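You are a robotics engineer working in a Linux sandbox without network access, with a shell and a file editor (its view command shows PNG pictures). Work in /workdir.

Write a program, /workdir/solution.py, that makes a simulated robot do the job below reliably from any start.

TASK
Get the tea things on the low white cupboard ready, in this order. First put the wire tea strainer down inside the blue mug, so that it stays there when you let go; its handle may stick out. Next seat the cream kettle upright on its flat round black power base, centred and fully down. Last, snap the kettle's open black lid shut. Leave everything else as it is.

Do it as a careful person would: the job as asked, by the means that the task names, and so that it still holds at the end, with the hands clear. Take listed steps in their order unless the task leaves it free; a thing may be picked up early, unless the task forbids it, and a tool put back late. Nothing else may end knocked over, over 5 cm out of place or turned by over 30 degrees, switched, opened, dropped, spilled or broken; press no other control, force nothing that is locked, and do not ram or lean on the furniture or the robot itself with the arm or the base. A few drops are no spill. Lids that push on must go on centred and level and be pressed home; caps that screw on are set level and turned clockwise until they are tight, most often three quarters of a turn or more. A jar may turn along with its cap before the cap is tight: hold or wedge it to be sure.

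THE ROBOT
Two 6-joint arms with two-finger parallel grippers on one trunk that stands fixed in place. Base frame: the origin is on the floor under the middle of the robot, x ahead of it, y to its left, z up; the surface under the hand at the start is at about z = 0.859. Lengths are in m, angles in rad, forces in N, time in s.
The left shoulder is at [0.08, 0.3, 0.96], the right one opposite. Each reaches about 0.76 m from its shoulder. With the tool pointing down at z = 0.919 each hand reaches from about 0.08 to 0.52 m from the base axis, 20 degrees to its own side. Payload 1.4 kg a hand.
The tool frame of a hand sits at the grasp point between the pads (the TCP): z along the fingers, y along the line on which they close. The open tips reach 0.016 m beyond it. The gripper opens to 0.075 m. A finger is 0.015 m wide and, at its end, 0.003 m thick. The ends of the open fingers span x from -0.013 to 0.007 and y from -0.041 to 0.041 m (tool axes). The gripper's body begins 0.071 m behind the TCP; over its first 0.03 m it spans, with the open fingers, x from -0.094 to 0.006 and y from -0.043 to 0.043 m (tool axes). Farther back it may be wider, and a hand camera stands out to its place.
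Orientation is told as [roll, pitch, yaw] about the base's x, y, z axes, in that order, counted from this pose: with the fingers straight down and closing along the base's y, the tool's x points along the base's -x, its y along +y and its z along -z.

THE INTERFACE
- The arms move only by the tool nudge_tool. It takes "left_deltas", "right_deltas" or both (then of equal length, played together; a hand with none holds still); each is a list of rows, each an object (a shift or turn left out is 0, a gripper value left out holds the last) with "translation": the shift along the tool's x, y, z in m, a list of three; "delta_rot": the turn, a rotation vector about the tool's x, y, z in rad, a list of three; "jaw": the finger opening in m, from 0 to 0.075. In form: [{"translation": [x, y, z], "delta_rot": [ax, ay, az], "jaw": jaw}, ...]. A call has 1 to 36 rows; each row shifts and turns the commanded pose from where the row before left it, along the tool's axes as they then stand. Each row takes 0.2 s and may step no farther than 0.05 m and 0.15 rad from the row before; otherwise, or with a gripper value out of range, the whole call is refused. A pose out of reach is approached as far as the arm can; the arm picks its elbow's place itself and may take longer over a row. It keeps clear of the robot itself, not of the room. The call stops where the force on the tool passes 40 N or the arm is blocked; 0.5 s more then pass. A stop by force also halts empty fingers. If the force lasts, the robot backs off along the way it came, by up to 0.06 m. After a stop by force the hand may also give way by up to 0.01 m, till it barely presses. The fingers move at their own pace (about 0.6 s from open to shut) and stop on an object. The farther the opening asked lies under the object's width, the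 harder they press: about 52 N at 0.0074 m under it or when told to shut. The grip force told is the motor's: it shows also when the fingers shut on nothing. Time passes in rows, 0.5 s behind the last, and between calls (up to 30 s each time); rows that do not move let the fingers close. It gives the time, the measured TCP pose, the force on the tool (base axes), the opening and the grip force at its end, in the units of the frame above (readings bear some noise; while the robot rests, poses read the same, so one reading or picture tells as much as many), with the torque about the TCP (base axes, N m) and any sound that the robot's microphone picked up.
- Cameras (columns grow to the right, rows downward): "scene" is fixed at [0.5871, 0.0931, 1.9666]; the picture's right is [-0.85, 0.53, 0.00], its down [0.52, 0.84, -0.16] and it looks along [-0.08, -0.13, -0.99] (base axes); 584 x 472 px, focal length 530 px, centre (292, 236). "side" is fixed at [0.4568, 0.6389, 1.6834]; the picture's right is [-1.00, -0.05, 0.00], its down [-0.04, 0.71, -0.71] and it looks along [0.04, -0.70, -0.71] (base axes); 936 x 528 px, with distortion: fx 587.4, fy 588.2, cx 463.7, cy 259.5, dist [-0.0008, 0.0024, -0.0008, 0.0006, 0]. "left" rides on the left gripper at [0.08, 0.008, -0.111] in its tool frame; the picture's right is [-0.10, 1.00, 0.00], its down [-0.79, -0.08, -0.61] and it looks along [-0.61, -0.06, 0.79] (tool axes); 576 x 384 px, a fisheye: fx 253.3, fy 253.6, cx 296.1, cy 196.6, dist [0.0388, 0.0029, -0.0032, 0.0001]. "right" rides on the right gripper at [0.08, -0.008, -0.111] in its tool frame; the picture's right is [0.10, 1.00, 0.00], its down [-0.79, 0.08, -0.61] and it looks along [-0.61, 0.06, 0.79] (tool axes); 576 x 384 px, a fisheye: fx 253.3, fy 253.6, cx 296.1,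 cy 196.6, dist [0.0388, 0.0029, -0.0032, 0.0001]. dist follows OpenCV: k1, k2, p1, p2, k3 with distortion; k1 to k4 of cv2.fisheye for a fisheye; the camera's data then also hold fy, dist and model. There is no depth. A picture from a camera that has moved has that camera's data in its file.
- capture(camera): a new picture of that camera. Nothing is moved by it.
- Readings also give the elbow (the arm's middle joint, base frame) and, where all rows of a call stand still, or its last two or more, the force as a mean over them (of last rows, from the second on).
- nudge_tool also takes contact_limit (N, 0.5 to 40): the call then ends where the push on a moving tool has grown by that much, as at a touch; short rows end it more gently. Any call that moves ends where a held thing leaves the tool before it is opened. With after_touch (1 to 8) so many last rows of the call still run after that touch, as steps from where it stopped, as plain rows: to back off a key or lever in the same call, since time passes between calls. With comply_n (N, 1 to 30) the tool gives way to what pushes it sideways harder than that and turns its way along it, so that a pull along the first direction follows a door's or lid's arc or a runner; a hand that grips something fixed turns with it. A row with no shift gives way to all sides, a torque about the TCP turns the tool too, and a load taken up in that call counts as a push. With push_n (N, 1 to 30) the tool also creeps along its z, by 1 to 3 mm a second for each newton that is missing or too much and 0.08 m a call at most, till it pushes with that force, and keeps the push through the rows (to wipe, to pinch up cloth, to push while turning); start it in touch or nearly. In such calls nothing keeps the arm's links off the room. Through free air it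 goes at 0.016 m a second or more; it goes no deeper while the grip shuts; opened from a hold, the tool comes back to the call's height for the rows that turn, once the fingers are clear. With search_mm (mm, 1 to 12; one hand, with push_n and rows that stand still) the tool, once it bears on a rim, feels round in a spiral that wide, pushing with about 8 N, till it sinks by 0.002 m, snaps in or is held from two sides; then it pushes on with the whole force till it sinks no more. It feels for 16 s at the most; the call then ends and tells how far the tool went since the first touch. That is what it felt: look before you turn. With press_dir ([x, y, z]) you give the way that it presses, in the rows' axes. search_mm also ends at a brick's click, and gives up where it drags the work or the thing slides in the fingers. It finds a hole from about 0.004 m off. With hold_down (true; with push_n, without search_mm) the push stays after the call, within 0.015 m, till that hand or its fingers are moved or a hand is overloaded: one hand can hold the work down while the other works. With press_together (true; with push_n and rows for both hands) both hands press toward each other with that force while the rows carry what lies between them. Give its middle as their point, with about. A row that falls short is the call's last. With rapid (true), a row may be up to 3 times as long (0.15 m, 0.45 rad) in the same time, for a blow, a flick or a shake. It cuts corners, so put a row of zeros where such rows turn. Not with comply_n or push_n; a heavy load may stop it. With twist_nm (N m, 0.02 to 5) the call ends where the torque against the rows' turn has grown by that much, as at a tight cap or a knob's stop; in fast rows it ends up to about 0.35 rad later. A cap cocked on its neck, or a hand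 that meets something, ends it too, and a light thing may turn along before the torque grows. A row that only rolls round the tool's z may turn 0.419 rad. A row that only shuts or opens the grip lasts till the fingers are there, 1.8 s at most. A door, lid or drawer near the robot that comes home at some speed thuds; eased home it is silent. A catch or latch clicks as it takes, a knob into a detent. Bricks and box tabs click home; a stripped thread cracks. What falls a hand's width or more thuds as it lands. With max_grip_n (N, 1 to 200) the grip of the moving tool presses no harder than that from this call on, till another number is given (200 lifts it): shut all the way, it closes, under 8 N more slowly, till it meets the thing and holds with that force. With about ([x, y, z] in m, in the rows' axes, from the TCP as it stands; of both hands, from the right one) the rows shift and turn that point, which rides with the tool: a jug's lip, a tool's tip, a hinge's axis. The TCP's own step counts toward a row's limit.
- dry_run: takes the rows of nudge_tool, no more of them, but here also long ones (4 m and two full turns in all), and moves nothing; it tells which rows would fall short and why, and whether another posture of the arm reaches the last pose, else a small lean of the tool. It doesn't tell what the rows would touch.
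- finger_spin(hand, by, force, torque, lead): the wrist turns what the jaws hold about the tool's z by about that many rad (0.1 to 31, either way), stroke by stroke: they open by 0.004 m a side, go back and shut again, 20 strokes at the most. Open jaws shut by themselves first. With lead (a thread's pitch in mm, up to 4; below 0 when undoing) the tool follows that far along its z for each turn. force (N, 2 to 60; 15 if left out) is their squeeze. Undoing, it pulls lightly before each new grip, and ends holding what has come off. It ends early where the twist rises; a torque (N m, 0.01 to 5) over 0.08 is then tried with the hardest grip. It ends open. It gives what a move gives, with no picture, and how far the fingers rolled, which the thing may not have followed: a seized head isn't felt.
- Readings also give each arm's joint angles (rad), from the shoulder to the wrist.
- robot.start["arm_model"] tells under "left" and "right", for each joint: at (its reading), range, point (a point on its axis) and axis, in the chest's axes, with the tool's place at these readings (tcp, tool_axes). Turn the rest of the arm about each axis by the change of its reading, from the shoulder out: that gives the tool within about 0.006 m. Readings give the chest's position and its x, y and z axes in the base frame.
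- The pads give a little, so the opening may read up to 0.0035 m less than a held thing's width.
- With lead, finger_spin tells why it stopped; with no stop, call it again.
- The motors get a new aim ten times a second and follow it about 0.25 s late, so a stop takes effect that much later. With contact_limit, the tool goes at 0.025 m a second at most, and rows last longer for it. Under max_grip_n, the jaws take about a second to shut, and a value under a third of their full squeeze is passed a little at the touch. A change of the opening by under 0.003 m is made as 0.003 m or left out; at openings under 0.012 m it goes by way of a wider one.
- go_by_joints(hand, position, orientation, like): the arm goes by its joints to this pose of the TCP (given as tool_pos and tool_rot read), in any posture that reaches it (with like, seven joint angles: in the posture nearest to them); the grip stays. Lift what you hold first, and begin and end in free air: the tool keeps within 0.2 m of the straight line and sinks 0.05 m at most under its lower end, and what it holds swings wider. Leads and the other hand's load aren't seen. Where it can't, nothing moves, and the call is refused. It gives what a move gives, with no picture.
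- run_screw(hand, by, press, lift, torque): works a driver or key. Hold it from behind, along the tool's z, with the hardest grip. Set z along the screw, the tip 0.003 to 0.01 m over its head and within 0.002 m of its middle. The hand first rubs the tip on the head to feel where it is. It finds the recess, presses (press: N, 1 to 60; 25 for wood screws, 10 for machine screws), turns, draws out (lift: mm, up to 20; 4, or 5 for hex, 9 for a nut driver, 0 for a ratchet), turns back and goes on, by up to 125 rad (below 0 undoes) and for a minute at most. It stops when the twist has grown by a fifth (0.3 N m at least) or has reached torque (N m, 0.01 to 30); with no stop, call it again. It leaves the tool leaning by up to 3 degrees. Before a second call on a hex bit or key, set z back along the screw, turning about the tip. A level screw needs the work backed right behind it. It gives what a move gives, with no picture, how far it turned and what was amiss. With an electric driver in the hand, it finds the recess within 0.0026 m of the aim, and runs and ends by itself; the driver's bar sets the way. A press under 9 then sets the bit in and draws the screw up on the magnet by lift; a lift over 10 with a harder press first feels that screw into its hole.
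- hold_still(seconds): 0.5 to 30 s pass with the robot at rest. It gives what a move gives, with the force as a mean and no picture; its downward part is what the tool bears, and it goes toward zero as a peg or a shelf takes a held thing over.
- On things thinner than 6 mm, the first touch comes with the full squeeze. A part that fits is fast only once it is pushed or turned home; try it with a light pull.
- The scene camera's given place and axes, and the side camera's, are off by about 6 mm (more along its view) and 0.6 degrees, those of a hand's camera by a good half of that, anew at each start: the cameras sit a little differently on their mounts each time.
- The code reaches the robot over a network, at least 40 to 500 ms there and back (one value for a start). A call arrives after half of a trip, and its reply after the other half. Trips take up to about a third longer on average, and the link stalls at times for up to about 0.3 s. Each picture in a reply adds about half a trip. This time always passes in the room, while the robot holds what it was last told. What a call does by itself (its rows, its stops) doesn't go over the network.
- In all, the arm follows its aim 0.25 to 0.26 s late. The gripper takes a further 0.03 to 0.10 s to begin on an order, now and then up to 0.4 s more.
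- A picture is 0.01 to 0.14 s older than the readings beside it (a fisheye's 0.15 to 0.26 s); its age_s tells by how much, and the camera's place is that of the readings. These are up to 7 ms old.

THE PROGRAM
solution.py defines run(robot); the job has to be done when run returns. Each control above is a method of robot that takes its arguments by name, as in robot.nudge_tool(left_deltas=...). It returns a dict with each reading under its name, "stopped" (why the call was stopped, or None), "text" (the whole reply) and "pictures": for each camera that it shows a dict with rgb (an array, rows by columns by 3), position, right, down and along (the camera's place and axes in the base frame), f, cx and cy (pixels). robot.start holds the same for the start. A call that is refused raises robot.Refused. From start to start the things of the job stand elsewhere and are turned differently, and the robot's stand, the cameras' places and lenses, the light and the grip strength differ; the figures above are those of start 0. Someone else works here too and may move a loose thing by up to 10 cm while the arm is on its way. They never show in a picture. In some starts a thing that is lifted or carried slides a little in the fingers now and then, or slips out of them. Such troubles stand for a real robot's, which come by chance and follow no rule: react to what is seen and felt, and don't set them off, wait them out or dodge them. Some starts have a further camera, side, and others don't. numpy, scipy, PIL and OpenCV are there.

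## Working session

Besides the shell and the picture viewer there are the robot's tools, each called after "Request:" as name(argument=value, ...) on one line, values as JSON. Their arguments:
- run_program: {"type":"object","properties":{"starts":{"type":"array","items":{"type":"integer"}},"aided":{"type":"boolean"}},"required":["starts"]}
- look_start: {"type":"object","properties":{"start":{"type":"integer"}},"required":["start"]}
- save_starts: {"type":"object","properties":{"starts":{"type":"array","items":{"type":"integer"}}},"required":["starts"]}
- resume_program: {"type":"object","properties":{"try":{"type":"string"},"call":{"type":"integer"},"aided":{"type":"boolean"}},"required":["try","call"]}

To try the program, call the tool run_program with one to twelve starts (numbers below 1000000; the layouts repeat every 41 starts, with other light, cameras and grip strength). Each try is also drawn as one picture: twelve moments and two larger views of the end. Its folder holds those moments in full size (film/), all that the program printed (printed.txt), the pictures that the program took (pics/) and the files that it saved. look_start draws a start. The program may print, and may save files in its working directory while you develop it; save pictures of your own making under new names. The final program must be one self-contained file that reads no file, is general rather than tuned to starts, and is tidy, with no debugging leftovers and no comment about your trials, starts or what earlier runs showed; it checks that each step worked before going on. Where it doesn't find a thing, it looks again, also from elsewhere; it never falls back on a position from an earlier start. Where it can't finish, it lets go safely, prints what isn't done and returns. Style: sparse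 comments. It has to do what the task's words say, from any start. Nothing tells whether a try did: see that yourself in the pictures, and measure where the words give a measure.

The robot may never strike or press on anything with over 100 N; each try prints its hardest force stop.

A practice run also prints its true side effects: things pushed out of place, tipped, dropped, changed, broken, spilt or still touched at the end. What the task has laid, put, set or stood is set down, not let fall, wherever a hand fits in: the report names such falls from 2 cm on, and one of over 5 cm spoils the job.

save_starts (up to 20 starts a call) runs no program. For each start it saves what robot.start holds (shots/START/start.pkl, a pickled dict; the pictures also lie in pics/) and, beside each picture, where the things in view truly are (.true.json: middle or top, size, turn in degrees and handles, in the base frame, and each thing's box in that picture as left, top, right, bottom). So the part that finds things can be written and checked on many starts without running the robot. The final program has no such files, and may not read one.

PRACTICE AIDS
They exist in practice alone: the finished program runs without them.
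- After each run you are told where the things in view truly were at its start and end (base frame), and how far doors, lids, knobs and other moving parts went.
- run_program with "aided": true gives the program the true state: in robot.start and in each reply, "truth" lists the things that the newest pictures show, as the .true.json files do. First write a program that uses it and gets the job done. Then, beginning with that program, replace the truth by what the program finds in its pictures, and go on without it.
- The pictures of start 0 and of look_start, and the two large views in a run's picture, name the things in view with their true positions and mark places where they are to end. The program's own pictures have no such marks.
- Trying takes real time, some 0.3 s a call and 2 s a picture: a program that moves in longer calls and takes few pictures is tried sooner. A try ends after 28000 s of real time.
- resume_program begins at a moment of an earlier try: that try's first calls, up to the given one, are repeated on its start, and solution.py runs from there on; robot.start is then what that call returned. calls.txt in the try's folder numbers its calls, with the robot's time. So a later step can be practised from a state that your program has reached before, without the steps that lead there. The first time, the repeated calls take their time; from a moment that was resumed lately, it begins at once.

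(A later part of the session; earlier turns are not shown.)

```bash
cd /workdir; cat src/e_sight.py
```

```text
# ---------------------------------------------------------------- where everything is

THINGS = ("kettle", "mug", "base", "strainer", "blender")
BLOCKS = ("scene", "left joints", "right joints", "left mount", "right mount", "wobble") + THINGS
BLOCK = {name: slice(6 * i, 6 * i + 6) for i, name in enumerate(BLOCKS)}
DOUBT = {"scene": [0.005, 0.005, 0.009, 0.008, 0.008, 0.008],
         "joints": [0.012, 0.03, 0.04, 0.045, 0.03, 0.05],
         "mount": [0.003, 0.003, 0.005, 0.005, 0.005, 0.005],
         "wobble": [0.0012, 0.0012, 0.0012, 0.004, 0.004, 0.004],
         "kettle": [0.008, 0.008, 0.0004, 0.002, 0.002, 0.08],
         "mug": [0.008, 0.008, 0.0004, 0.002, 0.002, 0.2],
         "base": [0.008, 0.008, 0.003, 0.025, 0.025, 0.001],
         "strainer": [0.008, 0.008, 0.002, 0.04, 0.02, 0.08],
         "blender": [0.012, 0.012, 0.0004, 0.002, 0.002, 0.004]}
LYING = pose([0, 0, 0.033], turn(-0.235 * Y_AXIS))
LIES = [LYING, pose([0, 0, 0.003], turn(np.pi * X_AXIS))]
LIES += [pose([0, 0, 0.0335], turn(-0.185 * Y_AXIS) @ turn(roll * X_AXIS)) for roll in (1.3, -1.3)]
PROPPED = [pose(0.089 * np.sin(lean) * UP, turn(lean * axis)) for lean in (0.12, 0.24) for axis in circle(1, 0, 8)[0]]
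BOWL = circle(0.017, -0.017, 8)[0]
ALL_ROUND = np.arange(-np.pi, np.pi, 0.05)
SEARCH_X, SEARCH_Y = (0.28, 0.86), (-0.56, 0.46)


def small_pose(v):
    return pose(v[..., :3], turn(v[..., 3:]))


def pose_change(A, B):
    D = np.linalg.inv(A) @ B
    return np.concatenate([D[..., :3, 3], turn_of(D[..., :3, :3])], -1)


def yaw_of(T):
    return np.arctan2(T[1, 0], T[0, 0])


def tilt_of(T):
    return np.arccos(np.clip(T[2, 2], -1, 1))


def strainer_in_mug(M, yaw, tilt, side):
    """Poses of the strainer, bowl down, just over the mug's floor; the handle leans along yaw."""
    c, s, side = np.cos(tilt)[..., None], np.sin(tilt)[..., None], np.asarray(side)[..., None]
    x, z = -UP * c - heading(yaw) * s, (UP * s - heading(yaw) * c) * side
    position = M[:3, 3] + UP * (MUG_FLOOR + 0.002 + 0.046 * c) - 0.002 * side * heading(yaw)
    return pose(position, np.stack([x, np.cross(z, x), z], -1))


def strainer_on_rim(M, yaw, tilt):
    """Poses of a strainer that has caught on the mug's rim."""
    c, s = np.cos(tilt)[..., None], np.sin(tilt)[..., None]
    x, z = -UP * c - heading(yaw) * s, UP * s - heading(yaw) * c
    rim = M[:3, 3] + UP * (MUG_HEIGHT + 0.002) + 0.036 * heading(yaw)
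    return pose(rim + x * np.maximum(0.072 / s - 0.047, 0.034), np.stack([x, np.cross(z, x), z], -1))


def kettle_at_rest(flat, base):
    """How a kettle rests at these places: on the cupboard, on the base, or leaning off its rim."""
    away = (flat - base)[..., :3, 3] * [1, 1, 0]
    d = np.linalg.norm(away, axis=-1, keepdims=True)
    lean = np.arcsin(0.023 / np.maximum(d - 0.0115, 0.05)) * (d > 0.085) * (d < 0.166)
    height = np.where(d > 0.085, 0.078 * np.sin(lean), np.where(d < 0.007, SEAT, 0.021))
    return pose(flat[..., :3, 3] + UP * height, turn(np.cross(UP, unit(away)) * lean) @ flat[..., :3, :3])


class Sight:
    """One Kalman filter over the cameras' mounts, the joints' offsets and the poses of the things."""

    def __init__(self):
        self.rng = np.random.default_rng(0)
        self.value = {name: np.zeros(6) if "joints" in name else np.eye(4) for name in BLOCKS if name not in THINGS}
        self.cov = np.diag(np.concatenate([DOUBT[name.split()[-1]] for name in BLOCKS]) ** 2)
        self.holder = {}
        self.joints, self.jaw = {}, {}
        self.lid = LID_OPEN

    def read(self, reply):
        for hand in SIDE:
            self.joints[hand] = inverse(hand, read_pose(reply, hand))[0]
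            self.jaw[hand] = reply[hand + "_gripper_width"]

    def posture(self, hand):
        return self.joints[hand] + self.value[hand + " joints"]

    def tool(self, hand):
        return forward(hand, self.posture(hand))[0]

    def where(self, name):
        return self.tool(self.holder[name]) @ self.value[name] if name in self.holder else self.value[name]

    def loosen(self, name, doubt, pivot=(0, 0, 0)):
        link = np.eye(6)
        link[:3, 3:] = np.cross(pivot, np.eye(3)).T
        self.cov[BLOCK[name], BLOCK[name]] += link @ np.diag(np.square(doubt)) @ link.T

    def put(self, name, T, doubt=None, holder=None):
        self.value[name] = T
        self.holder.pop(name, None)
        if holder:
            self.holder[name] = holder
        self.cov[BLOCK[name]], self.cov[:, BLOCK[name]] = 0, 0
        self.loosen(name, DOUBT[name] if doubt is None else doubt)

    def hand_over(self, name, holder, doubt):
        """From now on the thing rides with that hand, or with none."""
        T = self.where(name)
        self.put(name, np.linalg.inv(self.tool(holder)) @ T if holder else T, doubt, holder)

    def forget(self, name):
        self.value.pop(name, None)
        self.holder.pop(name, None)

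    def state(self):
        return dict(self.value), self.cov.copy()

    def restore(self, state):
        self.value, self.cov = dict(state[0]), state[1].copy()

    def frames(self, camera, picture, x):
        """Poses of the camera, the tools and the things for changes x of the state."""
        def block(name):
            return self.value[name] @ small_pose(x[..., BLOCK[name]])

        poses = {h: forward(h, self.posture(h) + x[..., BLOCK[h + " joints"]])[0] for h in SIDE}
        if camera in SIDE:
            poses[camera] = poses[camera] @ block("wobble")
            poses["camera"] = poses[camera] @ picture.pose @ block(camera + " mount")
        else:
            poses["camera"] = picture.pose @ block("scene")
        for name in THINGS:
            if name in self.value:
                poses[name] = poses[self.holder[name]] @ block(name) if name in self.holder else block(name)
        return poses

    def now(self, camera, picture):
        return self.frames(camera, picture, np.zeros(len(self.cov)))

    def prepare(self, camera, picture):
        """Ties a hand's picture to its tool and masks the robot."""
        if camera in SIDE:
            picture.pose = np.linalg.inv(forward(camera, self.joints[camera])[0]) @ picture.pose
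        poses = self.now(camera, picture)
        seen_from = np.linalg.inv(poses["camera"])
        for hand in SIDE:
            if hand == camera:
                for hull in gripper_hulls(self.jaw[hand]):
                    picture.cover(place(seen_from @ poses[hand], hull), 4)
            else:
                centres, radii = robot_balls(hand, self.posture(hand), self.jaw[hand])
                picture.cover_balls(place(seen_from, centres), radii + 0.002)

    def unhidden(self, picture, poses, points, name):
        """Which points on a thing the camera sees."""
        eye = poses["camera"][:3, 3]
        keep = picture.free[picture.cell(picture.pixels(place(np.linalg.inv(poses["camera"]), points)))] > 0
        far = np.linalg.norm(eye - points, axis=1, keepdims=True)
        rays = points[:, None] + ((eye - points) / far)[:, None] * np.minimum(np.arange(0.012, 0.42, 0.011), far)[..., None]
        for part in ("kettle", "kettle handle", "kettle lid", "mug", "blender") + ("strainer",) * ("strainer" in self.holder):
            owner = part.split()[0]
            if owner not in poses or (part == "kettle lid" and self.lid < 1) or (owner == name != "kettle"):
                continue
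            gap = from_part(part, (rays - poses[owner][:3, 3]) @ poses[owner][:3, :3]).min(1)
            keep &= gap > (-0.007 if owner == name else 0.001)
        return keep

    def in_view(self, picture, poses, name):
        """The part of a thing's outline that nothing hides, and what share of it that is."""
        T = poses[name]
        on_base = "base" in poses and np.linalg.norm((T - poses["base"])[:2, 3]) < 0.012
        table = outline(name, spot(np.linalg.inv(T), poses["camera"][:3, 3]), self.lid, on_base)
        keep = self.unhidden(picture, poses, place(T, table[:, :3]), name)
        return table[keep], keep.mean()

    def agreement(self, picture, poses, name):
        """Share of the visible outline that lies on edges, and the share that is visible."""
        table, share = self.in_view(picture, poses, name)
        if len(table) < 8:
            return 0.0, 0.0
        uv, normal = picture.project(np.linalg.inv(poses["camera"]) @ poses[name], table)
        offset, clear = picture.nearest_edges(uv, normal, table[:, 9], 2)
        return float(np.mean(clear * (np.abs(offset) < (1.8 if picture.fisheye else 1.2)))), share

    def rough_fit(self, camera, picture, names):
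        """The change of state that brings the outlines near to the edges, by sampling."""
        poses = self.now(camera, picture)
        tables = {name: self.in_view(picture, poses, name)[0] for name in names}
        tables = {name: table[::1 + len(table) // 70] for name, table in tables.items() if len(table) >= 8}
        values, vectors = np.linalg.eigh(self.cov)
        root = vectors * np.sqrt(np.maximum(values, 0))
        best = np.zeros((1, len(root)))
        for width, spread, count in ((1.2, 6, 1500), (0.5, 4, 900), (0.25, 2, 700), (0.12, 1, 500)) if tables else ():
            draws = best[self.rng.integers(len(best), size=count)] + width * self.rng.normal(size=(count, len(root))) @ root.T
            draws = np.vstack([best, draws, np.zeros(len(root))])
            poses = self.frames(camera, picture, draws)
            seen_from = np.linalg.inv(poses["camera"])
            merit = sum(len(t) * picture.support(seen_from @ poses[name], t, spread) for name, t in tables.items())
            best = draws[np.argsort(-merit)[:8]]
        return best[0]

    def fit(self, camera, picture, names, x):
        """Iterated Kalman update from the change x; gives the new change and covariance."""
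        n = len(x)
        prior = np.linalg.inv(self.cov + 1e-12 * np.eye(n))
        information = prior
        for reach in (5, 4, 3, 3, 2, 2) if picture.fisheye else (3, 3, 2, 2, 1.5):
            probes = self.frames(camera, picture, x + 1e-5 * np.vstack([np.zeros(n), np.eye(n)]))
            poses = {name: T[0] for name, T in probes.items()}
            information, pull = prior.copy(), -prior @ x
            for name in names:
                table = self.in_view(picture, poses, name)[0]
                if len(table) < 8:
                    continue
                seen = np.linalg.inv(probes["camera"]) @ probes[name]
                link = pose_change(seen[0], seen[1:]).T / 1e-5
                uv, normal = picture.project(seen[0], table)
                offset, clear = picture.nearest_edges(uv, normal, table[:, 9], reach)
                weight = clear / (1 + (2.5 * offset / reach) ** 2)
                nudged = picture.pixels(place(seen[0] @ small_pose(1e-5 * np.eye(6)), table[:, :3]))
                J = ((nudged - uv) * normal).sum(-1).T / 1e-5
                H = J.T @ (J * weight[:, None])
                # The shapes are known to about half a millimetre, however many points agree.
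                trust = np.linalg.inv(np.eye(6) + H @ np.diag(np.square([4e-4] * 3 + [3e-3] * 3)))
                information += link.T @ trust @ H @ link
                pull += link.T @ trust @ J.T @ (weight * offset)
            x = x + np.linalg.solve(information, pull)
        cov = np.linalg.inv(information)
        return x, (cov + cov.T) / 2

    def best_fit(self, camera, picture, names):
        """Merit, change of state, covariance and verdict of the better of two fits."""
        fits = []
        for start in (np.zeros(len(self.cov)), self.rough_fit(camera, picture, names)):
            x, cov = self.fit(camera, picture, names, start)
            poses = self.frames(camera, picture, x)
            verdict = {name: self.agreement(picture, poses, name) for name in names}
            surprise = x @ np.linalg.solve(self.cov + 1e-12 * np.eye(len(x)), x)
            fits.append((sum(good * share for good, share in verdict.values()) - 0.002 * surprise, x, cov, verdict))
        return max(fits, key=lambda f: f[0])

    def update(self, camera, picture, names, lid_may_drop=False):
        """Takes in a picture; tells for each thing how well it agrees and how much of it is in view."""
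        names = [name for name in names if name in self.value]
        best = self.best_fit(camera, picture, names)
        if lid_may_drop and "kettle" in names and best[3]["kettle"][0] < 0.72:
            lid, self.lid = self.lid, LID_AJAR if self.lid > 0.5 else LID_OPEN
            flipped = self.best_fit(camera, picture, names)
            if flipped[3]["kettle"][0] > max(best[3]["kettle"][0] + 0.1, 0.55):
                best = flipped
            else:
                self.lid = lid
        _, x, self.cov, verdict = best
        self.apply(x)
        return verdict

    def apply(self, x):
        for name in self.value:
            change = x[BLOCK[name]]
            self.value[name] = self.value[name] + change if "joints" in name else self.value[name] @ small_pose(change)
        self.put("wobble", np.eye(4))

    def ground_base(self):
        """Takes in that the base lies flat on the cupboard or, if it clearly leans, touches it with its edge."""
        T = self.value["base"] @ small_pose(1e-5 * np.eye(7, 6))
        if tilt_of(T[-1]) < 0.025:
            errors = np.stack([T[:, 2, 3] - TABLE, 0.15 * T[:, 0, 2], 0.15 * T[:, 1, 2]])
        else:
            errors = (T[:, 2, 3] - TABLE - 0.089 * np.hypot(T[:, 0, 2], T[:, 1, 2]))[None]
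        H = np.zeros((len(errors), len(self.cov)))
        H[:, BLOCK["base"]] = (errors[:, :6] - errors[:, 6:]) / 1e-5
        gain = self.cov @ H.T @ np.linalg.inv(H @ self.cov @ H.T + 3e-4**2 * np.eye(len(H)))
        self.apply(-gain @ errors[:, 6])
        self.cov -= gain @ H @ self.cov

    def lid_is_up(self, camera, picture):
        poses = self.now(camera, picture)
        K = np.linalg.inv(poses["camera"]) @ poses["kettle"]
        return picture.support(K[None], lid_outline(np.linalg.inv(K)[:3, 3], LID_OPEN), 1, 0.5)[0] > 0.5

    def bowl_merit(self, picture, poses, S):
        """The strainer's bowl has to show as mesh, all the more edge-on, and to lie on a free spot of the cupboard."""
        mesh = picture.mesh_share(place(np.linalg.inv(poses["camera"]) @ S, BOWL))
        free = S[..., 0, 3] > poses["blender"][0, 3] + CUPBOARD_FRONT + 0.01 if "blender" in poses else True
        for name in {"kettle", "mug", "blender"}.intersection(poses):
            free &= from_part(name, spot(np.linalg.inv(poses[name]) @ S, BOWL.mean(0))) > 0.005
        return free * np.where(np.abs(S[..., 2, 2]) > 0.7, 0.4 + 0.7 * mesh, mesh)

    def merit(self, picture, poses, name, T):
        table, share = self.in_view(picture, {**poses, name: T}, name)
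        if len(table) < 8:
            return 0.25
        seen = np.linalg.inv(poses["camera"]) @ T
        good = (self.agreement(picture, {**poses, name: T}, name)[0] + picture.support(seen[None], table, 2)[0]) / 2
        if name == "base" or (name == "blender" and not picture.fisheye):
            good *= 0.4 + 0.6 * picture.dark_share(place(seen, circle(0.05, SEAT if name == "base" else 0.356)[0]))
        if name == "strainer":
            good *= self.bowl_merit(picture, poses, T)
        return good * share + 0.25 * (1 - share)

    def polish(self, picture, poses, name, lie, flat, spin):
        """Shifts and turns a thing on the cupboard until its outline lies best."""
        seen_from = np.linalg.inv(poses["camera"])
        for width, spread in ((1.0, 2), (0.4, 1), (0.15, 1)):
            table = self.in_view(picture, {**poses, name: lie(flat)}, name)[0]
            if len(table) < 8:
                break
            d = self.rng.normal(size=(200, 3)) * width * [0.005, 0.005, spin]
            draws = pose(flat[:3, 3] + d * [1, 1, 0], turn(d[:, 2:] * UP) @ flat[:3, :3])
            flat = draws[picture.support(seen_from @ lie(draws), table, spread).argmax()]
        return lie(flat)

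    def find_mug_handle(self, picture, poses, T):
        eye, seen_from = poses["camera"][:3, 3], np.linalg.inv(poses["camera"])
        draws = T @ pose(np.zeros(3), turn(ALL_ROUND[:, None] * UP))
        merits = []
        for draw in draws:
            table = mug_handle_outline(spot(np.linalg.inv(draw), eye))
            merits.append(len(table) and len(table) * (picture.support((seen_from @ draw)[None], table, 1, 0.35)[0] - 0.35))
        return draws[np.argmax(merits)]

    def search(self, camera, picture, name, lie):
        """Merit and pose of the best place for a thing; lie turns places on the cupboard into its poses."""
        poses = self.now(camera, picture)
        seen_from, eye = np.linalg.inv(poses["camera"]), poses["camera"][:3, 3]
        turns = [0.0] if name in ("base", "blender") else np.arange(-np.pi, np.pi, np.pi / (6 if name == "mug" else 18))
        step, cell = 0.008, 0.2 if len(turns) > 1 else 0.064
        found = []
        for x0 in np.arange(*SEARCH_X, cell):
            for y0 in np.arange(*SEARCH_Y, cell):
                grid = np.mgrid[x0:min(x0 + cell, SEARCH_X[1]):step, y0:min(y0 + cell, SEARCH_Y[1]):step, 0:1].reshape(3, -1).T
                for yaw in turns:
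                    flats = shifted(standing(0, 0, yaw), grid)
                    table = outline(name, spot(np.linalg.inv(lie(standing(*grid.mean(0)[:2], yaw))), eye), self.lid)
                    if name == "blender":
                        table = table[table[:, 9] == DARK]
                    merit = picture.support(seen_from @ lie(flats), table[::1 + len(table) // 45], 3)
                    if name == "strainer":
                        merit *= self.bowl_merit(picture, poses, lie(flats))
                    found.append((merit.max(), flats[merit.argmax()]))
        found.sort(key=lambda f: -f[0])
        best, tried = (0.0, None), []
        for _, flat in found:
            if any(np.abs(pose_change(flat, other) / ([0.03] * 3 + [0.5] * 3)).max() < 1 for other in tried):
                continue
            tried.append(flat)
            T = self.polish(picture, poses, name, lie, flat, 0.09 * (len(turns) > 1))
            best = max(best, (self.merit(picture, poses, name, T), T), key=lambda b: b[0])
            if len(tried) >= 10:
                break
        if name == "mug" and best[1] is not None:
            T = self.find_mug_handle(picture, poses, best[1])
            best = self.merit(picture, poses, name, T), T
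        return best

    def search_kettle(self, camera, picture):
        """As search, for a kettle that may stand on its base and whose lid may have dropped."""
        found = []
        for self.lid in (LID_OPEN, LID_AJAR):
            found.append((*self.search(camera, picture, "kettle", lambda T: kettle_at_rest(T, self.value["base"])), self.lid))
        merit, T, self.lid = max(found, key=lambda f: f[0])
        return merit, T

    def match_handle(self, picture, draws):
        """Merit and pose of the draw that fits the strainer's handle best in the view from above."""
        handle = np.vstack(strainer_outline(UP)[1:])
        merits = picture.support(np.linalg.inv(self.now("scene", picture)["camera"]) @ draws, handle[handle[:, 0] < -0.06], 1)
        return merits.max(), draws[merits.argmax()]

    def search_on_rim(self, picture):
        return self.match_handle(picture, strainer_on_rim(self.value["mug"], *combinations(ALL_ROUND, np.arange(1.2, 1.7, 0.06))))

    def search_in_mug(self, picture):
        return self.match_handle(picture, strainer_in_mug(self.value["mug"], *combinations(ALL_ROUND, np.arange(0.42, 0.63, 0.04), 1)))

    def search_strainer(self, camera, picture):
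        """As search, for a strainer that may lie any way up or may have caught on the mug's rim."""
        if camera == "scene" and self.mesh_in_mug(picture):
            return self.search_on_rim(picture)
        return max((self.search(camera, picture, "strainer", lambda T: T @ lie) for lie in LIES), key=lambda f: f[0])

    def choose_lie(self, camera, picture, eye, name, lies, doubt=None):
        """From eye, far above, a thing looks the same in all these lies; a near view tells which it is."""
        T, fits = self.value[name], []
        for lie in lies:
            x, y, _ = T[:3, 3] + (eye - T[:3, 3]) * (TABLE + lie[2, 3] - T[2, 3]) / (eye[2] - T[2, 3])
            self.put(name, standing(x, y, yaw_of(T)) @ lie, doubt)
            fits.append((self.best_fit(camera, picture, THINGS)[0], self.value[name]))
        self.put(name, max(fits, key=lambda f: f[0])[1], doubt)

    def mesh_in_mug(self, picture):
        """Whether the mesh's speckle fills the mug's mouth in the view from above; None if that is hidden."""
        poses = self.now("scene", picture)
        mouth = place(poses["mug"], np.vstack([circle(r, 0.09, int(3000 * r))[0] for r in np.arange(0.004, 0.029, 0.003)]))
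        mouth = mouth[self.unhidden(picture, poses, mouth, "mug")]
        return None if len(mouth) < 150 else bool(picture.mesh_share(place(np.linalg.inv(poses["camera"]), mouth)) > 0.55)


    def cord_across_base(self, picture):
        """Whether an even ridge of light or shade runs across the base's dish in the view from above."""
        poses = self.now("scene", picture)
        grid = np.stack(np.meshgrid(*[np.arange(-100, 100)] * 2, [25]), -1).reshape(-1, 3) / 1000
        points, seen = place(poses["base"], grid), np.hypot(grid[:, 0], grid[:, 1]) < 0.068
        seen[seen] = self.unhidden(picture, poses, points[seen], "base")
        uv = picture.pixels(place(np.linalg.inv(poses["camera"]), points)).reshape(200, 200, 2)
        dish = cv2.remap(picture.light, uv.astype(np.float32), None, cv2.INTER_LINEAR)
        angle, offset, shift, bend = (v[:, None] for v in combinations(np.arange(0, np.pi, 0.06), np.arange(-45, 46, 1.5),
                                                                       [-20, 0, 20], [-0.007, 0, 0.007]))
        along = np.linspace(-28, 28, 24)

        def read(layer, aside):
            at = np.complex64((shift + along + 1j * (offset + aside + bend * along**2)) * np.exp(1j * angle) + 100 + 100j)
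            return cv2.remap(layer, at.real.copy(), at.imag.copy(), cv2.INTER_LINEAR)

        ridge = read(dish, 5) + read(dish, -5) - 2 * read(dish, 0)
        ridge = ridge[read(np.float32(seen).reshape(200, 200), 0).min(1) > 0.99]
        return bool(np.any(np.abs(ridge.mean(1)) > 1.55 * (ridge.std(1) + 0.06)))
```

```bash
cd /workdir; cat src/f_body.py src/g_look.py src/j_lid.py src/k_job.py src/z_run.py
```

```text
# ---------------------------------------------------------------- moving

STIFFNESS = np.array([80.0, 80.0, 80.0, 10.0, 10.0, 10.0])
SLACK = np.array([0.0025, 0.007, 0.006, 0.005, 0.005, 0.005])
SLACK_PER_NEWTON = np.array([0.0001, 0.0011, 0.0005, 0.0007, 0.0, 0.0])
OPEN = 0.075
HOME = {hand: pose([0.3, 0.42 * side, 1.12], tool_axes(0.3 * side, 0.9)) for hand, side in SIDE.items()}


class Trouble(Exception):
    pass


class Lost(Trouble):
    """Something isn't as expected, and a new look may put that right."""


def other(hand):
    return "left" if hand == "right" else "right"


def sag(hand, q, point):
    """How far each joint gives for a newton that hangs at a point of the tool."""
    heights = spot(forward(hand, q[..., None, :] + 1e-4 * np.eye(7, 6))[0], point)[..., 2]
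    return (heights[..., :6] - heights[..., 6:]) / 1e-4 / STIFFNESS


class Arms:
    """Moves the arms to true poses, allowing for the offsets, the sag and the friction of the joints."""

    def __init__(self, robot):
        self.robot, self.sight, self.room = robot, Sight(), Room()
        self.rng = np.random.default_rng(1)
        self.aim = {hand: read_pose(robot.start, hand) for hand in SIDE}
        self.way = {hand: np.zeros(6) for hand in SIDE}
        self.load = dict.fromkeys(SIDE)
        self.clicks = 0
        self.take(robot.start)

    def take(self, reply):
        self.reply = reply
        self.clicks += "heard: click" in reply.get("text", "")
        self.sight.read(reply)

    def tool(self, hand):
        return self.sight.tool(hand)

    def lag(self, hand):
        return inverse(hand, self.aim[hand])[0] - self.sight.joints[hand]

    def command(self, hand, q):
        """Sets the joints' aim outright. Unlike rows, this allows the wide lag of a loaded arm."""
        T = forward(hand, np.clip(q, Q_LOW + 0.005, Q_HIGH - 0.005))[0]
        angles = Rotation.from_matrix(T[:3, :3] @ FINGERS_DOWN).as_euler("xyz")
        self.take(self.robot.go_by_joints(hand=hand, position=T[:3, 3].tolist(), orientation=angles.tolist(),
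                                          like=list(self.reply[hand + "_joint angles"])))
        self.aim[hand], self.way[hand] = T, np.zeros(6)
        return self.reply["stopped"]

    def follow(self, hand, postures, jaw=None, step=0.03, angle=0.1, **options):
        """Goes through the postures; tells why it stopped early, if it did."""
        sight = self.sight
        before = q = sight.joints[hand]
        way = self.way[hand]
        lag = np.clip(self.lag(hand) - SLACK * way, -0.03, 0.03)
        aims = []
        for wanted in postures - sight.value[hand + " joints"]:
            way = np.where(np.abs(wanted - q) > 7e-4, np.sign(wanted - q), way)
            aims.append(np.clip(wanted + lag + SLACK * way, Q_LOW, Q_HIGH))
            q = wanted
        poses, path = forward(hand, np.array(aims))[0], [self.aim[hand]]
        for i, T in enumerate(poses):
            if i + 1 == len(poses) or len(between(path[-1], poses[i + 1], step, angle)) > 1:
                path += list(between(path[-1], T, step, angle))
        rows = rows_along(path[0], path[1:])
        if jaw is not None:
            rows[0]["jaw"] = jaw
        for i in range(0, len(rows), 36):
            self.take(self.robot.nudge_tool(**{hand + "_deltas": rows[i:i + 36]}, **options))
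            stopped = self.reply["stopped"] or ("out of reach" in self.reply["text"] and "out of reach")
            if stopped:
                self.command(hand, sight.joints[hand])
                return stopped
        stuck = (np.abs(sight.joints[hand] - before) < 4e-4) & (np.abs(q - before) > 7e-4)
        self.aim[hand], self.way[hand] = path[-1], np.where(stuck, 0.4 * way, way)
        return None

    def slide(self, hand, *poses, step=0.015, angle=0.06, **options):
        poses = [self.tool(hand), *poses]
        postures, margin = inverse(hand, np.concatenate([between(A, B, 0.01, 0.05) for A, B in zip(poses, poses[1:])]))
        if margin.min() < -0.1:
            raise Lost(f"the {hand} hand can't go straight to {poses[-1][:3, 3].round(3)}")
        return self.follow(hand, postures, step=step, angle=angle, **options)

    def settle(self, hand, T, within=0.001, point=(0, 0, 0), tries=4):
        """Goes until a point that rides with the tool is where the pose T puts it; tells how far it is off."""
        for attempt in range(tries + 1):
            now = self.tool(hand)
            miss = np.linalg.norm(spot(now, point) - spot(T, point))
            there = miss < within and np.linalg.norm(pose_change(now, T)[3:]) < 0.01 + 4 * within
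            if there or attempt == tries or self.slide(hand, T):
                return miss

    def grip(self, hand, jaw, **options):
        self.take(self.robot.nudge_tool(**{hand + "_deltas": [{"jaw": jaw}]}, **options))
        return self.sight.jaw[hand]

    def furnish(self, hand):
        """Brings the room up to date for moves of this hand."""
        sight, room = self.sight, self.room
        room.things = {name: sight.where(name) for name in THINGS if name in sight.value and sight.holder.get(name) != hand}
        if "blender" in room.things:
            room.front, room.wall = room.things["blender"][0, 3] + np.array([CUPBOARD_FRONT, CUPBOARD_BACK])
        room.bars = []
        return room

    def ease(self, hand, poses, jaw, room_wanted=0.02, **contacts):
        """For many tool poses: 1 with room to spare round the arm and in its joints, 0 with none."""
        q, margin = inverse(hand, poses)
        offset = self.sight.value[hand + " joints"]
        margin = np.minimum(margin + 0.05, np.minimum(q - offset - Q_LOW, Q_HIGH - q + offset).min(-1))
        result = np.minimum(np.minimum(margin / 0.2, (q[..., 2] - offset[2] - Q_LOW[2]) / 0.4), 1)
        reached = result > 0
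        gap = self.room.clearance(hand, q[reached], jaw, **contacts)
        result[reached] = np.minimum(result[reached], gap / room_wanted)
        return result

    def travel(self, hand, T, jaw=None, want=0.03, step=0.04, angle=0.13):
        room, width = self.furnish(hand), max(self.sight.jaw[hand], jaw or 0)
        tool, (shoulder, elbow, knuckle, wrist, _) = forward(other(hand), self.sight.posture(other(hand)))
        room.bars = [(shoulder, elbow, 0.05), (elbow, knuckle, 0.05), (wrist, tool[:3, 3], 0.1)]
        goal, margin = inverse(hand, T)
        for room_wanted in (want, 0.5 * want) if margin > -0.05 else ():
            path = find_way(lambda q: room.clearance(hand, q, width, self.load[hand]),
                            self.sight.posture(hand), goal, self.rng, room_wanted)
            if path is not None:
                stopped = self.follow(hand, path, jaw, step, angle)
                if stopped:
                    raise Lost(f"the {hand} hand was stopped: {stopped}")
                return
        raise Lost(f"no free way for the {hand} hand")

    def go_home(self, hand):
        if np.linalg.norm(pose_change(self.tool(hand), HOME[hand])[:3]) > 0.04:
            self.travel(hand, HOME[hand])
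# ---------------------------------------------------------------- looking

AGREES = {"kettle": 0.42, "mug": 0.28, "base": 0.5, "strainer": 0.5, "blender": 0.45}
FOUND = {"kettle": 0.42, "mug": 0.38, "base": 0.42, "strainer": 0.55, "blender": 0.33}
LOOKOUTS = (("right", pose([0.33, -0.2, 1.1], tool_axes(0.0, 1.1))), ("left", pose([0.33, 0.22, 1.1], tool_axes(-0.3, 1.1))))


class Watcher(Arms):
    def __init__(self, robot):
        super().__init__(robot)
        self.verdict, self.last = {}, {}
        self.doubted, self.handled, self.watched = set(THINGS), set(), set(THINGS)
        self.fitted = dict.fromkeys(SIDE, np.zeros(6))

    def picture(self, camera):
        sight = self.sight
        if camera in SIDE:
            self.take(self.robot.hold_still(seconds=0.5))
            # The joints' offsets change with the posture.
            change = np.abs(sight.joints[camera] - self.fitted[camera]).max()
            sight.loosen(camera + " joints", min(change, 1.0) * np.array([0.004, 0.01, 0.012, 0.015, 0.012, 0.012]))
            self.fitted[camera] = sight.joints[camera]
        picture = Picture(self.robot.capture(camera=camera)["pictures"][camera])
        sight.prepare(camera, picture)
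        self.last[camera] = picture
        return picture

    def take_in(self, camera, picture):
        """Fits what is known to a picture. What isn't where it was is marked as doubted."""
        sight = self.sight
        for name in THINGS:
            if name not in sight.holder:
                sight.loosen(name, [0.0005, 0.0005, 0, 0, 0, 0.003])
        before, names, widened = sight.state(), [name for name in THINGS if name in self.watched - self.doubted], set()
        while True:
            self.verdict = sight.update(camera, picture, names, "kettle" in self.handled)
            odd = set()
            for name, (good, share) in self.verdict.items():
                least = 0.72 if name == "kettle" and sight.holder.get(name) == camera else AGREES[name]
                if good < (least + 0.1 * (name not in widened)) * np.interp(share, [0.08, 0.3], [0, 1]):
                    odd.add(name)
            if not odd:
                return
            names = [name for name in names if name not in odd & widened]
            self.doubted |= {name for name in odd & widened if sight.holder.get(name, camera) == camera}
            widened |= odd
            sight.restore(before)
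            for name in widened.intersection(names):
                sight.loosen(name, [0.008, 0.008, 0.008, 0.05, 0.2, 0.05] if name in sight.holder else DOUBT[name])

    def look(self, camera, *needed):
        self.take_in(camera, self.picture(camera))
        for name in needed:
            if name in self.doubted:
                raise Lost(f"the {name} isn't where it was")

    def vantage(self, hand, near, *names):
        """A free pose close to near from which the hand's camera sees these things well."""
        sight, picture = self.sight, self.last.get(hand) or self.picture(hand)
        self.furnish(hand)
        poses, best = sight.now(hand, picture), (-9.0, near)
        for width in (1.0, 0.5, 0.25):
            d = self.rng.normal(size=(400, 6)) * self.rng.uniform(0.3, 1.3, (400, 1)) * width
            draws = pose(best[1][:3, 3] + 0.08 * d[:, :3], best[1][:3, :3] @ turn(0.45 * d[:, 3:]))
            for T in draws[self.ease(hand, draws, sight.jaw[hand], 0.03, load=self.load[hand]) > 0.8][:60]:
                move = T @ np.linalg.inv(poses[hand])
                there = {name: move @ P if name == "camera" or sight.holder.get(name) == hand else P for name, P in poses.items()}
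                merit = min(2 * min(sight.in_view(picture, there, name)[1], 0.85)
                            - np.linalg.norm((there["camera"] - there[name])[:3, 3]) for name in names)
                merit -= 0.25 * np.linalg.norm(inverse(hand, T)[0] - inverse(hand, near)[0])
                best = max(best, (merit, T), key=lambda b: b[0])
        return best[1]

    def seek(self, camera):
        """Searches a new picture for all that is doubted."""
        sight, picture = self.sight, self.picture(camera)
        self.take_in(camera, picture)
        for name in ("kettle", "blender", "base", "mug", "strainer"):
            if name not in self.doubted & self.watched or name in sight.holder:
                continue
            doubt = np.array(DOUBT[name])
            if name in self.handled:
                merit, T = (sight.search_kettle if name == "kettle" else sight.search_strainer)(camera, picture)
                doubt = np.maximum(doubt, [0, 0, 0.003, 0.04 if name == "kettle" else 0.1, 0.04, 0])
            else:
                merit, T = sight.search(camera, picture, name, lambda T: T @ LYING if name == "strainer" else T)
            if merit > FOUND[name] + 0.1 * (name == "strainer" and camera in SIDE):
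                sight.put(name, T, doubt)
                self.doubted.discard(name)
        self.take_in(camera, picture)

    def find(self, *needed):
        """Makes sure of these things: from above, then with the arms out of the way, then from nearer by."""
        for attempt in range(3 + len(LOOKOUTS)):
            if not self.doubted.intersection(needed):
                return
            camera = "scene"
            if attempt == 1:
                for hand in SIDE:
                    if self.load[hand] is None:
                        self.go_home(hand)
            elif 2 <= attempt < 2 + len(LOOKOUTS):
                camera, lookout = LOOKOUTS[attempt - 2]
                if self.load[camera] is not None:
                    continue
                self.travel(camera, lookout)
            self.seek(camera)
            if camera in SIDE:
                self.go_home(camera)
        if self.doubted.intersection(needed):
            raise Lost(f"can't find the {' or the '.join(self.doubted.intersection(needed))}")
# ---------------------------------------------------------------- the lid

LID_JAW = 0.045
TIPS = np.array([0.003, 0.0, 0.015])
LID_FALLS = 1.0


def lid_touch(K, angle, reach, axes, gap=0.0):
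    """Tool poses with a fingertip on either side of the knob, reach from the hinge and gap over the lid."""
    L = K @ lid_pose(angle)
    return pose(spot(L, [0.06, 0, 0.007 + gap]) - np.asarray(reach)[..., None] * L[:3, 0] - axes @ TIPS, axes)


class LidJob(KettleJob):
    def plan_touch(self, *angles):
        """The best hand, reach and tool axes for touching the lid at these angles."""
        K, best = self.sight.where("kettle"), (-9.0, None)
        turns, dips, reach = combinations(np.arange(-0.9, 0.91, 0.1), np.arange(0.0, 0.9, 0.07), [0.052, 0.062, 0.072, 0.083])
        axes = tool_axes(yaw_of(K) + np.pi + turns, dips)
        tools = np.stack([lid_touch(K, angle, reach, axes, gap) for angle in angles for gap in (0.0, 0.03)])
        for hand in SIDE:
            self.furnish(hand)
            ease = self.ease(hand, tools, LID_JAW, 0.015, touch=("kettle",), skip=("kettle lid",)).min(0)
            merit = ease * (1 + np.minimum(dips, 0.3) + 0.2 * dips + 20 * (reach - 0.075) - 0.2 * np.abs(turns))
            merit = np.where(ease > 0.1, merit - 0.3 * np.abs(inverse(hand, tools[0])[0][:, 4:]).sum(1), -9)
            i = merit.argmax()
            best = max(best, (merit[i], (hand, reach[i], axes[i])), key=lambda b: b[0])
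        if best[1] is None:
            raise Trouble("the kettle's lid is out of reach")
        return best[1]

    def tip_lid(self):
        """Pushes the lid over until it drops onto its catch."""
        hand, reach, axes = self.plan_touch(LID_OPEN, LID_FALLS)

        def tool_at(angle, gap=0.0):
            return lid_touch(self.sight.where("kettle"), angle, reach, axes, gap)

        self.go_home(other(hand))
        self.travel(hand, tool_at(LID_OPEN, 0.03), LID_JAW)
        for end in (LID_FALLS, 0.75, 0.5, None):
            self.look(hand)
            if not self.sight.lid_is_up(hand, self.last[hand]):
                self.room.lid_open, self.sight.lid = False, LID_AJAR
                return
            if end:
                self.slide(hand, *map(tool_at, np.linspace(LID_OPEN, end, 4)), step=0.008)
                self.slide(hand, tool_at(LID_OPEN, 0.03))
        raise Trouble("the kettle's lid doesn't come down")

    def press_lid(self):
        """Bears down on the lid, harder step by step, until its catch clicks."""
        sight = self.sight
        hand, reach, axes = self.plan_touch(LID_AJAR)

        def tool_at(gap):
            return lid_touch(sight.where("kettle"), LID_AJAR, reach, axes, gap)

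        self.go_home(other(hand))
        self.travel(hand, tool_at(0.03), LID_JAW)
        self.look(hand)
        self.settle(hand, tool_at(0.008), 0.002, TIPS)
        self.slide(hand, tool_at(0.0))
        q = inverse(hand, tool_at(-0.005))[0] - sight.value[hand + " joints"]
        for force in (2, 5, 8, 11, 14, 17, 19, 21, 23):
            if self.clicks:
                break
            stopped = self.command(hand, q - force * sag(hand, q, TIPS))
            if stopped or np.linalg.norm((spot(self.tool(hand), TIPS) - spot(tool_at(0.0), TIPS))[:2]) > 0.012:
                break
        for force in np.linspace(0, force, 1 + force // 7, endpoint=False)[::-1]:
            self.command(hand, q - force * sag(hand, q, TIPS))
        self.slide(hand, tool_at(0.035))
        self.look(hand)

    def shut_lid(self):
        self.clicks = 0
        for _ in range(4):
            try:
                self.find("kettle")
                if self.room.lid_open:
                    self.tip_lid()
                self.press_lid()
                if self.clicks:
                    return
            except Lost as reason:
                print(f"Trying again: {reason}.")
        raise Trouble("the lid's catch hasn't clicked")
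# ---------------------------------------------------------------- the whole job


class Job(LidJob):
    def get_ready(self):
        self.seek("scene")
        for hand in SIDE:
            self.slide(hand, shifted(self.tool(hand), 0.07 * UP), step=0.03)
            self.go_home(hand)
        self.seek("scene")

    def stand_clear(self):
        """Sets down whatever is still held and takes the hands away."""
        for hand in SIDE:
            for clear_up in (self.empty_hand, self.go_home):
                try:
                    clear_up(hand)
                except (Trouble, self.robot.Refused) as reason:
                    print(f"While clearing the {hand} hand: {reason}.")

    def empty_hand(self, hand):
        if self.sight.holder.get("kettle") == hand:
            self.set_kettle_down(hand)
        if self.sight.holder.get("strainer") == hand:
            self.lay_strainer(hand)

    def check_result(self):
        self.stand_clear()
        self.look("scene")
        self.find("kettle", "base", "mug")
        if self.sight.mesh_in_mug(self.last["scene"]) is False:
            raise Trouble("the strainer doesn't show in the mug any more")
        if not self.kettle_is_seated(0.007):
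            raise Trouble("the kettle doesn't look seated any more")
def run(robot):
    job = Job(robot)
    steps = [("looking round", job.get_ready), ("strainer in the mug", job.put_strainer_in_mug),
             ("kettle on its base", job.put_kettle_on_base), ("lid shut", job.shut_lid), ("last check", job.check_result)]
    try:
        while steps:
            steps[0][1]()
            print(f"Done: {steps.pop(0)[0]}.")
    except (Trouble, robot.Refused) as reason:
        job.stand_clear()
        print(f"Stopped: {reason}. Not done: {', '.join(name for name, _ in steps)}.")
```

```bash
cd /workdir; ls runs | tail -5; cat dev/exp17.py; cat runs/044_start36/printed.txt | cut -c1-220 | head -60; cat dev/ed.py dev/sum.sh dev/build.sh
```

```text
043_start35
043_start36
043_start37
043_start39
044_start36
def tr(B,tag):
    th={}
    for cam in ('scene','right','side'):
        try: r=B.robot.capture(camera=cam); th.update({t['name']+('T' if 'top' in t else ''):t for t in r.get('truth',[])})
        except Exception: continue
        if cam!='scene':
            COUNT[0]+=1; im=r['pictures'][cam]['rgb']
            if cam=='side':
                p=Picture(r['pictures'][cam]); uv=p.pixels(spot(np.linalg.inv(p.pose),B.sight.where('mug')[:3,3]+0.1*UP)); im=cv2.warpAffine(im,np.float32([[3,0,288-3*uv[0]],[0,3,192-3*uv[1]]]),(576,384),flags=cv2.INTER_CUBIC)
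            else: im=im[::-1,::-1]
            cv2.imwrite(f'v{COUNT[0]:02d}.jpg',im[...,::-1])
    S=B.sight.where('strainer'); t=th.get('tea strainer',{})
    print(tag,'est mid',spot(S,[-0.045,0,-0.013]).round(4),'true',t.get('centre'),t.get('yaw'),t.get('tilt'),'mug',th.get('mugT',{}).get('top'),'F',B.reply['right_force'])
def run(robot):
    B=take_over(robot,'043_start36',14); S=B.sight; hand='right'; B.load[hand]=balls_in_tool(S.value['strainer'],STRAINER_BALLS); B.look(hand); way=(0.358,0.55,1)
    def tool_at(h): return shifted(strainer_in_mug(S.where("mug"), *way), UP * h) @ np.linalg.inv(S.value["strainer"])
    ring=S.value['strainer'][:3,3]; tr(B,'0.12')
    for height, within, tries in ((0.095, 0.001, 4), (0.08,0.0015,1),(0.06, 0.0015, 2), (0.03, 0.002, 1), (0.0, 0.002, 2)):
        miss=B.settle(hand,tool_at(height),within,ring,tries); print(height,((spot(B.tool(hand),ring)-spot(tool_at(height),ring))*1e3).round(1)); tr(B,'  ')
        if miss>0.012: break
    pad()
1 t79 r run st98/6 j17.1 in[ 81   0 -46]
0.12 est mid [ 0.739 -0.084  1.061] true [0.726, -0.092, 1.071] -161.0 71 mug None F [-2.4, -0.8, -1.2]
0.095 [-0.   1.6 -0.9]
   est mid [ 0.74  -0.084  1.034] true [0.727, -0.092, 1.043] -160.0 71 mug None F [3.9, 0.8, -1.0]
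0.08 [-0.8 -0.9 -0.2]
   est mid [ 0.739 -0.087  1.02 ] true [0.726, -0.093, 1.029] -161.0 71 mug None F [3.0, 0.3, -0.4]
0.06 [-1.4 -0.1  2.1]
   est mid [ 0.738 -0.086  1.002] true [0.725, -0.092, 1.012] -161.0 72 mug None F [-5.8, -1.6, 0.2]
0.03 [-0.2  0.3  3.2]
   est mid [ 0.74  -0.086  0.973] true [0.727, -0.094, 0.983] -161.0 71 mug None F [-8.2, -2.9, 1.0]
0.0 [1.9 1.3 4.4]
   est mid [ 0.741 -0.084  0.945] true [0.729, -0.092, 0.955] -160.0 72 mug None F [4.1, -0.2, 1.4]
                                                                                                                                                                                                                            
def sub(f,a,b,n=1):
    f='/workdir/'+f if '/' in f else __import__('glob').glob(f'/workdir/src/{f}_*.py')[0]
    s=open(f).read(); assert s.count(a)==n,(f,a,s.count(a)); open(f,'w').write(s.replace(a,b))
def swap(f,start,end,new):
    f='/workdir/'+f if '/' in f else __import__('glob').glob(f'/workdir/src/{f}_*.py')[0]
    s=open(f).read(); i=s.index(start); j=s.index(end,i+1) if end else len(s); open(f,'w').write(s[:i]+new+s[j:])
#!/bin/bash
for d in /workdir/runs/$1*/; do echo "== $(basename $d)"; grep -v '^$' $d/printed.txt | grep -E 'Trying|Stopped|While|!!|TROUBLE|DONE|latch|pinch|DOUBT|^==|Error|Trace|note' | grep -v 'heard: click$' | cut -c1-${2:-120}; done
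#!/bin/bash
# usage: build.sh [experiment file]
cd /workdir
if [ -n "$1" ]; then cat src/[a-z]_*.py dev/devlib.py "$1" > solution.py; else python - <<'P'
import glob
open('/workdir/solution.py','w').write('\n\n'.join(open(f).read().strip('\n')+'\n' for f in sorted(glob.glob('/workdir/src/[a-z]_*.py'))))
P
fi
python -m py_compile solution.py
```

```bash
cd /workdir; dev/build.sh; ls runs/044_start36; cat dev/vs.py; cat dev/devlib.py; cat dev/exp11.py; grep -v '^$' runs/043_start36/printed.txt | cut -c1-200 | head -50
```

```text
calls.txt
film
film.png
p01.pkl
pics
printed.txt
solution.py
v01.jpg
v02.jpg
v03.jpg
v04.jpg
v05.jpg
v06.jpg
v07.jpg
v08.jpg
v09.jpg
v10.jpg
v11.jpg
v12.jpg
v13.jpg
import sys,glob,cv2,numpy as np
d=sorted(glob.glob('/workdir/runs/'+sys.argv[1]+'*'),key=len)[0]; fs=sorted(glob.glob(d+'/v*.jpg'),key=lambda f:int(f.split('/v')[-1][:-4]))
if len(sys.argv)>2: fs=[f'{d}/v{int(k):02d}.jpg' for k in sys.argv[2:]]
ims=[cv2.imread(f) for f in fs]; ims=[cv2.resize(i,(int(i.shape[1]*384/i.shape[0]),384),interpolation=cv2.INTER_AREA) if i.shape[0]!=384 else i for i in ims]
nc=3 if len(ims)>4 else 2; H=384;W=max(i.shape[1] for i in ims); M=np.zeros((-(-len(ims)//nc)*H,nc*W,3),'u1')
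for k,i in enumerate(ims): M[k//nc*H:k//nc*H+i.shape[0],k%nc*W:k%nc*W+i.shape[1]]=i
cv2.imwrite('/tmp/m1.png',M)

import pickle,sys,time
sys.path.insert(0,'/workdir/dev')
from common import things_to_truth
np.set_printoptions(precision=3,suppress=True,linewidth=200)
COUNT=[0]; LOG=[]
def draw(sight,camera,pic,tag=''):
    im=(255*(pic.data['rgb']/255.)**0.7).astype('u1'); poses=sight.now(camera,pic)
    for n in THINGS:
        if n not in poses: continue
        t=sight.in_view(pic,poses,n)[0]
        if len(t)<2: continue
        uv,nn=pic.project(np.linalg.inv(poses['camera'])@poses[n],t); d,q=pic.nearest_edges(uv,nn,t[:,9],2)
        for u,dd,qq in zip(uv,d,q): cv2.circle(im,tuple(np.round(u).astype(int)),1,(0,255,0) if qq>0.3 and abs(dd)<1.3 else (255,0,0),-1)
    im=im[::-1,::-1].copy() if pic.fisheye else im
    cv2.putText(im,f'{COUNT[0]} {tag}',(5,20),0,0.6,(255,255,0),2); cv2.imwrite(f'v{COUNT[0]:02d}.jpg',im[...,::-1])
def caller():
    f=sys._getframe(2)
    while f.f_code.co_name in ('look','take_in','check_strainer','check_kettle','_ti','seek'): f=f.f_back
    return f.f_code.co_name
def seat(B):
    if 'kettle' in B.sight.value and 'base' in B.sight.value and hasattr(B,'seating'):
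        o,a,l=B.seating()
        if o<0.02: return [f'seat {o*1e3:.1f} {a*1e3:.1f} {l*57.3:.1f}']
    return []
_take_in=Watcher.take_in
def _ti(self,camera,pic):
    pre=(self.sight.state(),dict(self.sight.holder),dict(self.sight.joints),dict(self.sight.jaw),self.sight.lid,set(self.doubted))
    _take_in(self,camera,pic); COUNT[0]+=1; tag=caller(); draw(self.sight,camera,pic,tag)
    pickle.dump((camera,pic.data,pre),open(f'p{COUNT[0]:02d}.pkl','wb'))
    if not(camera=='scene' and tag=='carry' and not self.doubted) and tag!='get_ready' or (self.doubted and COUNT[0]>1): print(COUNT[0],f"t{self.reply['t']:.0f}",camera[0],tag[:14],' '.join(f'{n[:2]}{g*100:.0f}/{s*10:.0f}' for n,(g,s) in self.verdict.items() if s>0.05 and (g<AGREES[n]+0.12 or n in self.sight.holder or (n=='base' and s<0.6))),*(['DOUBT',*self.doubted] if self.doubted else []),*[f'j{self.sight.jaw[h]*1e3:.1f} in{(self.sight.value[n][:3,3]*1e3).round().astype(int)}'+(f' z{(self.sight.where(n)[2,3]-TABLE)*1e3:.0f} W{self.weight:.1f}' if n=='kettle' else '') for n,h in self.sight.holder.items()],*seat(self))
Watcher.take_in=_ti
def tell(B,*names,camera='scene'):
    for t in B.robot.capture(camera=camera).get('truth',[]):
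        if t['name'] in names and 'top' not in t: print('   TRUE',t['name'],t.get('centre'),'yaw',t.get('yaw'),'tilt',t.get('tilt'),t.get('foot_top_z'),t.get('now') or '')
_take=Arms.take
def _tk(self,r):
    _take(self,r)
    extra=[l for l in r.get('text','').split('\n') if l and not l.startswith(('t:','left_','right_','chest','truth','stops so far','left joints','right joints','taken'))]
    if r.get('stopped') or extra: print('  !!',(' | '.join(extra) or r.get('stopped'))[:110 if 'out of reach' not in r.get('text','') else 400],*([self.reply[h+'_joint angles'] for h in SIDE] if 'out of reach' in r.get('text','') else []))
Arms.take=_tk
def pad(): print(' '*3000+'.')

def resume(cls,robot,run):
    st,aim,way,fitted,joints=pickle.load(open(f'/workdir/runs/{run}/state.pkl','rb'))[:5]
    r=dict(robot.start); 
    class R:
        Refused=robot.Refused
        def __getattr__(s,k): return getattr(robot,k)
    R.start=robot.hold_still(seconds=0.5); B=cls(R()); B.sight.restore(st); B.aim,B.way,B.fitted=aim,way,fitted
    B.doubted=set(); B.handled={'kettle'}; return B
def lid_truth(B):
    th=B.robot.capture(camera='scene').get('truth',[])
    return [(t.get('now') if t['name']!='kettle' else (t['centre'],t['yaw'],t['tilt'])) for t in th if t['name'] in('kettle lid','kettle')]

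_pick=StrainerJob.pick_strainer
def _pk(self,hand,way): print('   pinch',hand,way.round(2)); return _pick(self,hand,way)
StrainerJob.pick_strainer=_pk
_cmd=Arms.command
def _cm(self,hand,q):
    r=_cmd(self,hand,q); f=sys._getframe(1)
    if f.f_code.co_name=='press_lid' and 'click' in self.reply['text']: print('   latch at',f.f_locals['force'],'reach',f.f_locals['reach'])
    return r
Arms.command=_cm
def take_over(robot,run,k,handled=('strainer',)):
    camera,data,pre=pickle.load(open(f'/workdir/runs/{run}/p{k:02d}.pkl','rb'))
    class R:
        Refused=robot.Refused
        def __getattr__(s,k): return getattr(robot,k)
    R.start=robot.hold_still(seconds=0.5); B=Job(R()); S=B.sight; S.restore(pre[0]); S.holder=pre[1]; S.lid=pre[4]; B.doubted=set(pre[5]); B.handled=set(handled)
    for h in SIDE: B.command(h,S.joints[h])
    return B

for _n in ('put_strainer_in_mug','put_kettle_on_base','shut_lid'):
    def _wrap(f,n):
        def g(B):
            f(B); S=B.sight; pickle.dump((S.state(),B.aim,B.way,B.fitted,S.joints),open(f'state_{n[:5]}.pkl','wb')); print('==',n,f"t{B.reply['t']:.0f}")
        return g
    setattr(Job,_n,_wrap(getattr(Job,_n),_n))
_run=run
def run(robot):
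    try: _run(robot)
    finally: pad()
Done: looking round.
   pinch right [0.08 1.6  0.   3.14]
5 t24 r pick_strainer ba95/4 DOUBT strainer
Trying again: the strainer doesn't lie as it seemed to.
6 t24 s find  DOUBT strainer
7 t24 s find  DOUBT strainer
8 t37 s find  DOUBT strainer
9 t37 s find 
   pinch right [0.09 1.9  0.   3.14]
10 t49 r pick_strainer ba96/4
11 t53 r pick_strainer ba94/4
12 t59 r pick_strainer ba96/4 st70/6 j17.1 in[ 78   0 -43]
13 t66 r dip_strainer st94/6 j17.1 in[ 80  -1 -46]
14 t75 r dip_strainer st98/6 j17.1 in[ 81   0 -46]
Trying again: the strainer didn't go into the mug.
15 t85 s find st100/1 DOUBT mug j17.1 in[ 81   0 -47]
16 t85 s find st100/1 DOUBT mug j17.1 in[ 81   0 -47]
17 t85 s find st100/1 DOUBT mug j17.1 in[ 81   0 -47]
18 t85 s find st100/1 DOUBT mug j17.1 in[ 81   0 -47]
19 t92 l find  DOUBT mug j17.1 in[ 81   0 -47]
20 t92 l find  DOUBT mug j17.1 in[ 81   0 -47]
21 t96 s find st100/1 DOUBT mug j17.1 in[ 81   0 -47]
22 t96 s find st100/1 DOUBT mug j17.1 in[ 81   0 -47]
Trying again: can't find the mug.
23 t96 s find st100/1 DOUBT mug j17.1 in[ 81   0 -47]
24 t96 s find st100/1 DOUBT mug j17.1 in[ 81   0 -47]
25 t96 s find st100/1 DOUBT mug j17.1 in[ 81   0 -47]
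26 t96 s find st100/1 DOUBT mug j17.1 in[ 81   0 -47]
27 t106 l find  DOUBT mug j17.1 in[ 81   0 -47]
28 t106 l find  DOUBT mug j17.1 in[ 81   0 -47]
29 t109 s find st100/1 DOUBT mug j17.1 in[ 81   0 -47]
30 t109 s find st100/1 DOUBT mug j17.1 in[ 81   0 -47]
Trying again: can't find the mug.
31 t109 s find st100/1 DOUBT mug j17.1 in[ 81   0 -47]
32 t109 s find st100/1 DOUBT mug j17.1 in[ 81   0 -47]
33 t109 s find st100/1 DOUBT mug j17.1 in[ 81   0 -47]
34 t109 s find st100/1 DOUBT mug j17.1 in[ 81   0 -47]
35 t120 l find  DOUBT mug j17.1 in[ 81   0 -47]
36 t120 l find  DOUBT mug j17.1 in[ 81   0 -47]
37 t124 s find st100/1 DOUBT mug j17.1 in[ 81   0 -47]
38 t124 s find st100/1 DOUBT mug j17.1 in[ 81   0 -47]
Trying again: can't find the mug.
39 t124 s find st100/1 DOUBT mug j17.1 in[ 81   0 -47]
40 t124 s find st100/1 DOUBT mug j17.1 in[ 81   0 -47]
41 t124 s find st100/1 DOUBT mug j17.1 in[ 81   0 -47]
42 t124 s find st100/1 DOUBT mug j17.1 in[ 81   0 -47]
43 t135 l find  DOUBT mug j17.1 in[ 81   0 -47]
44 t135 l find  DOUBT mug j17.1 in[ 81   0 -47]
45 t139 s find st100/1 DOUBT mug j17.1 in[ 81   0 -47]
46 t139 s find st100/1 DOUBT mug j17.1 in[ 81   0 -47]
```

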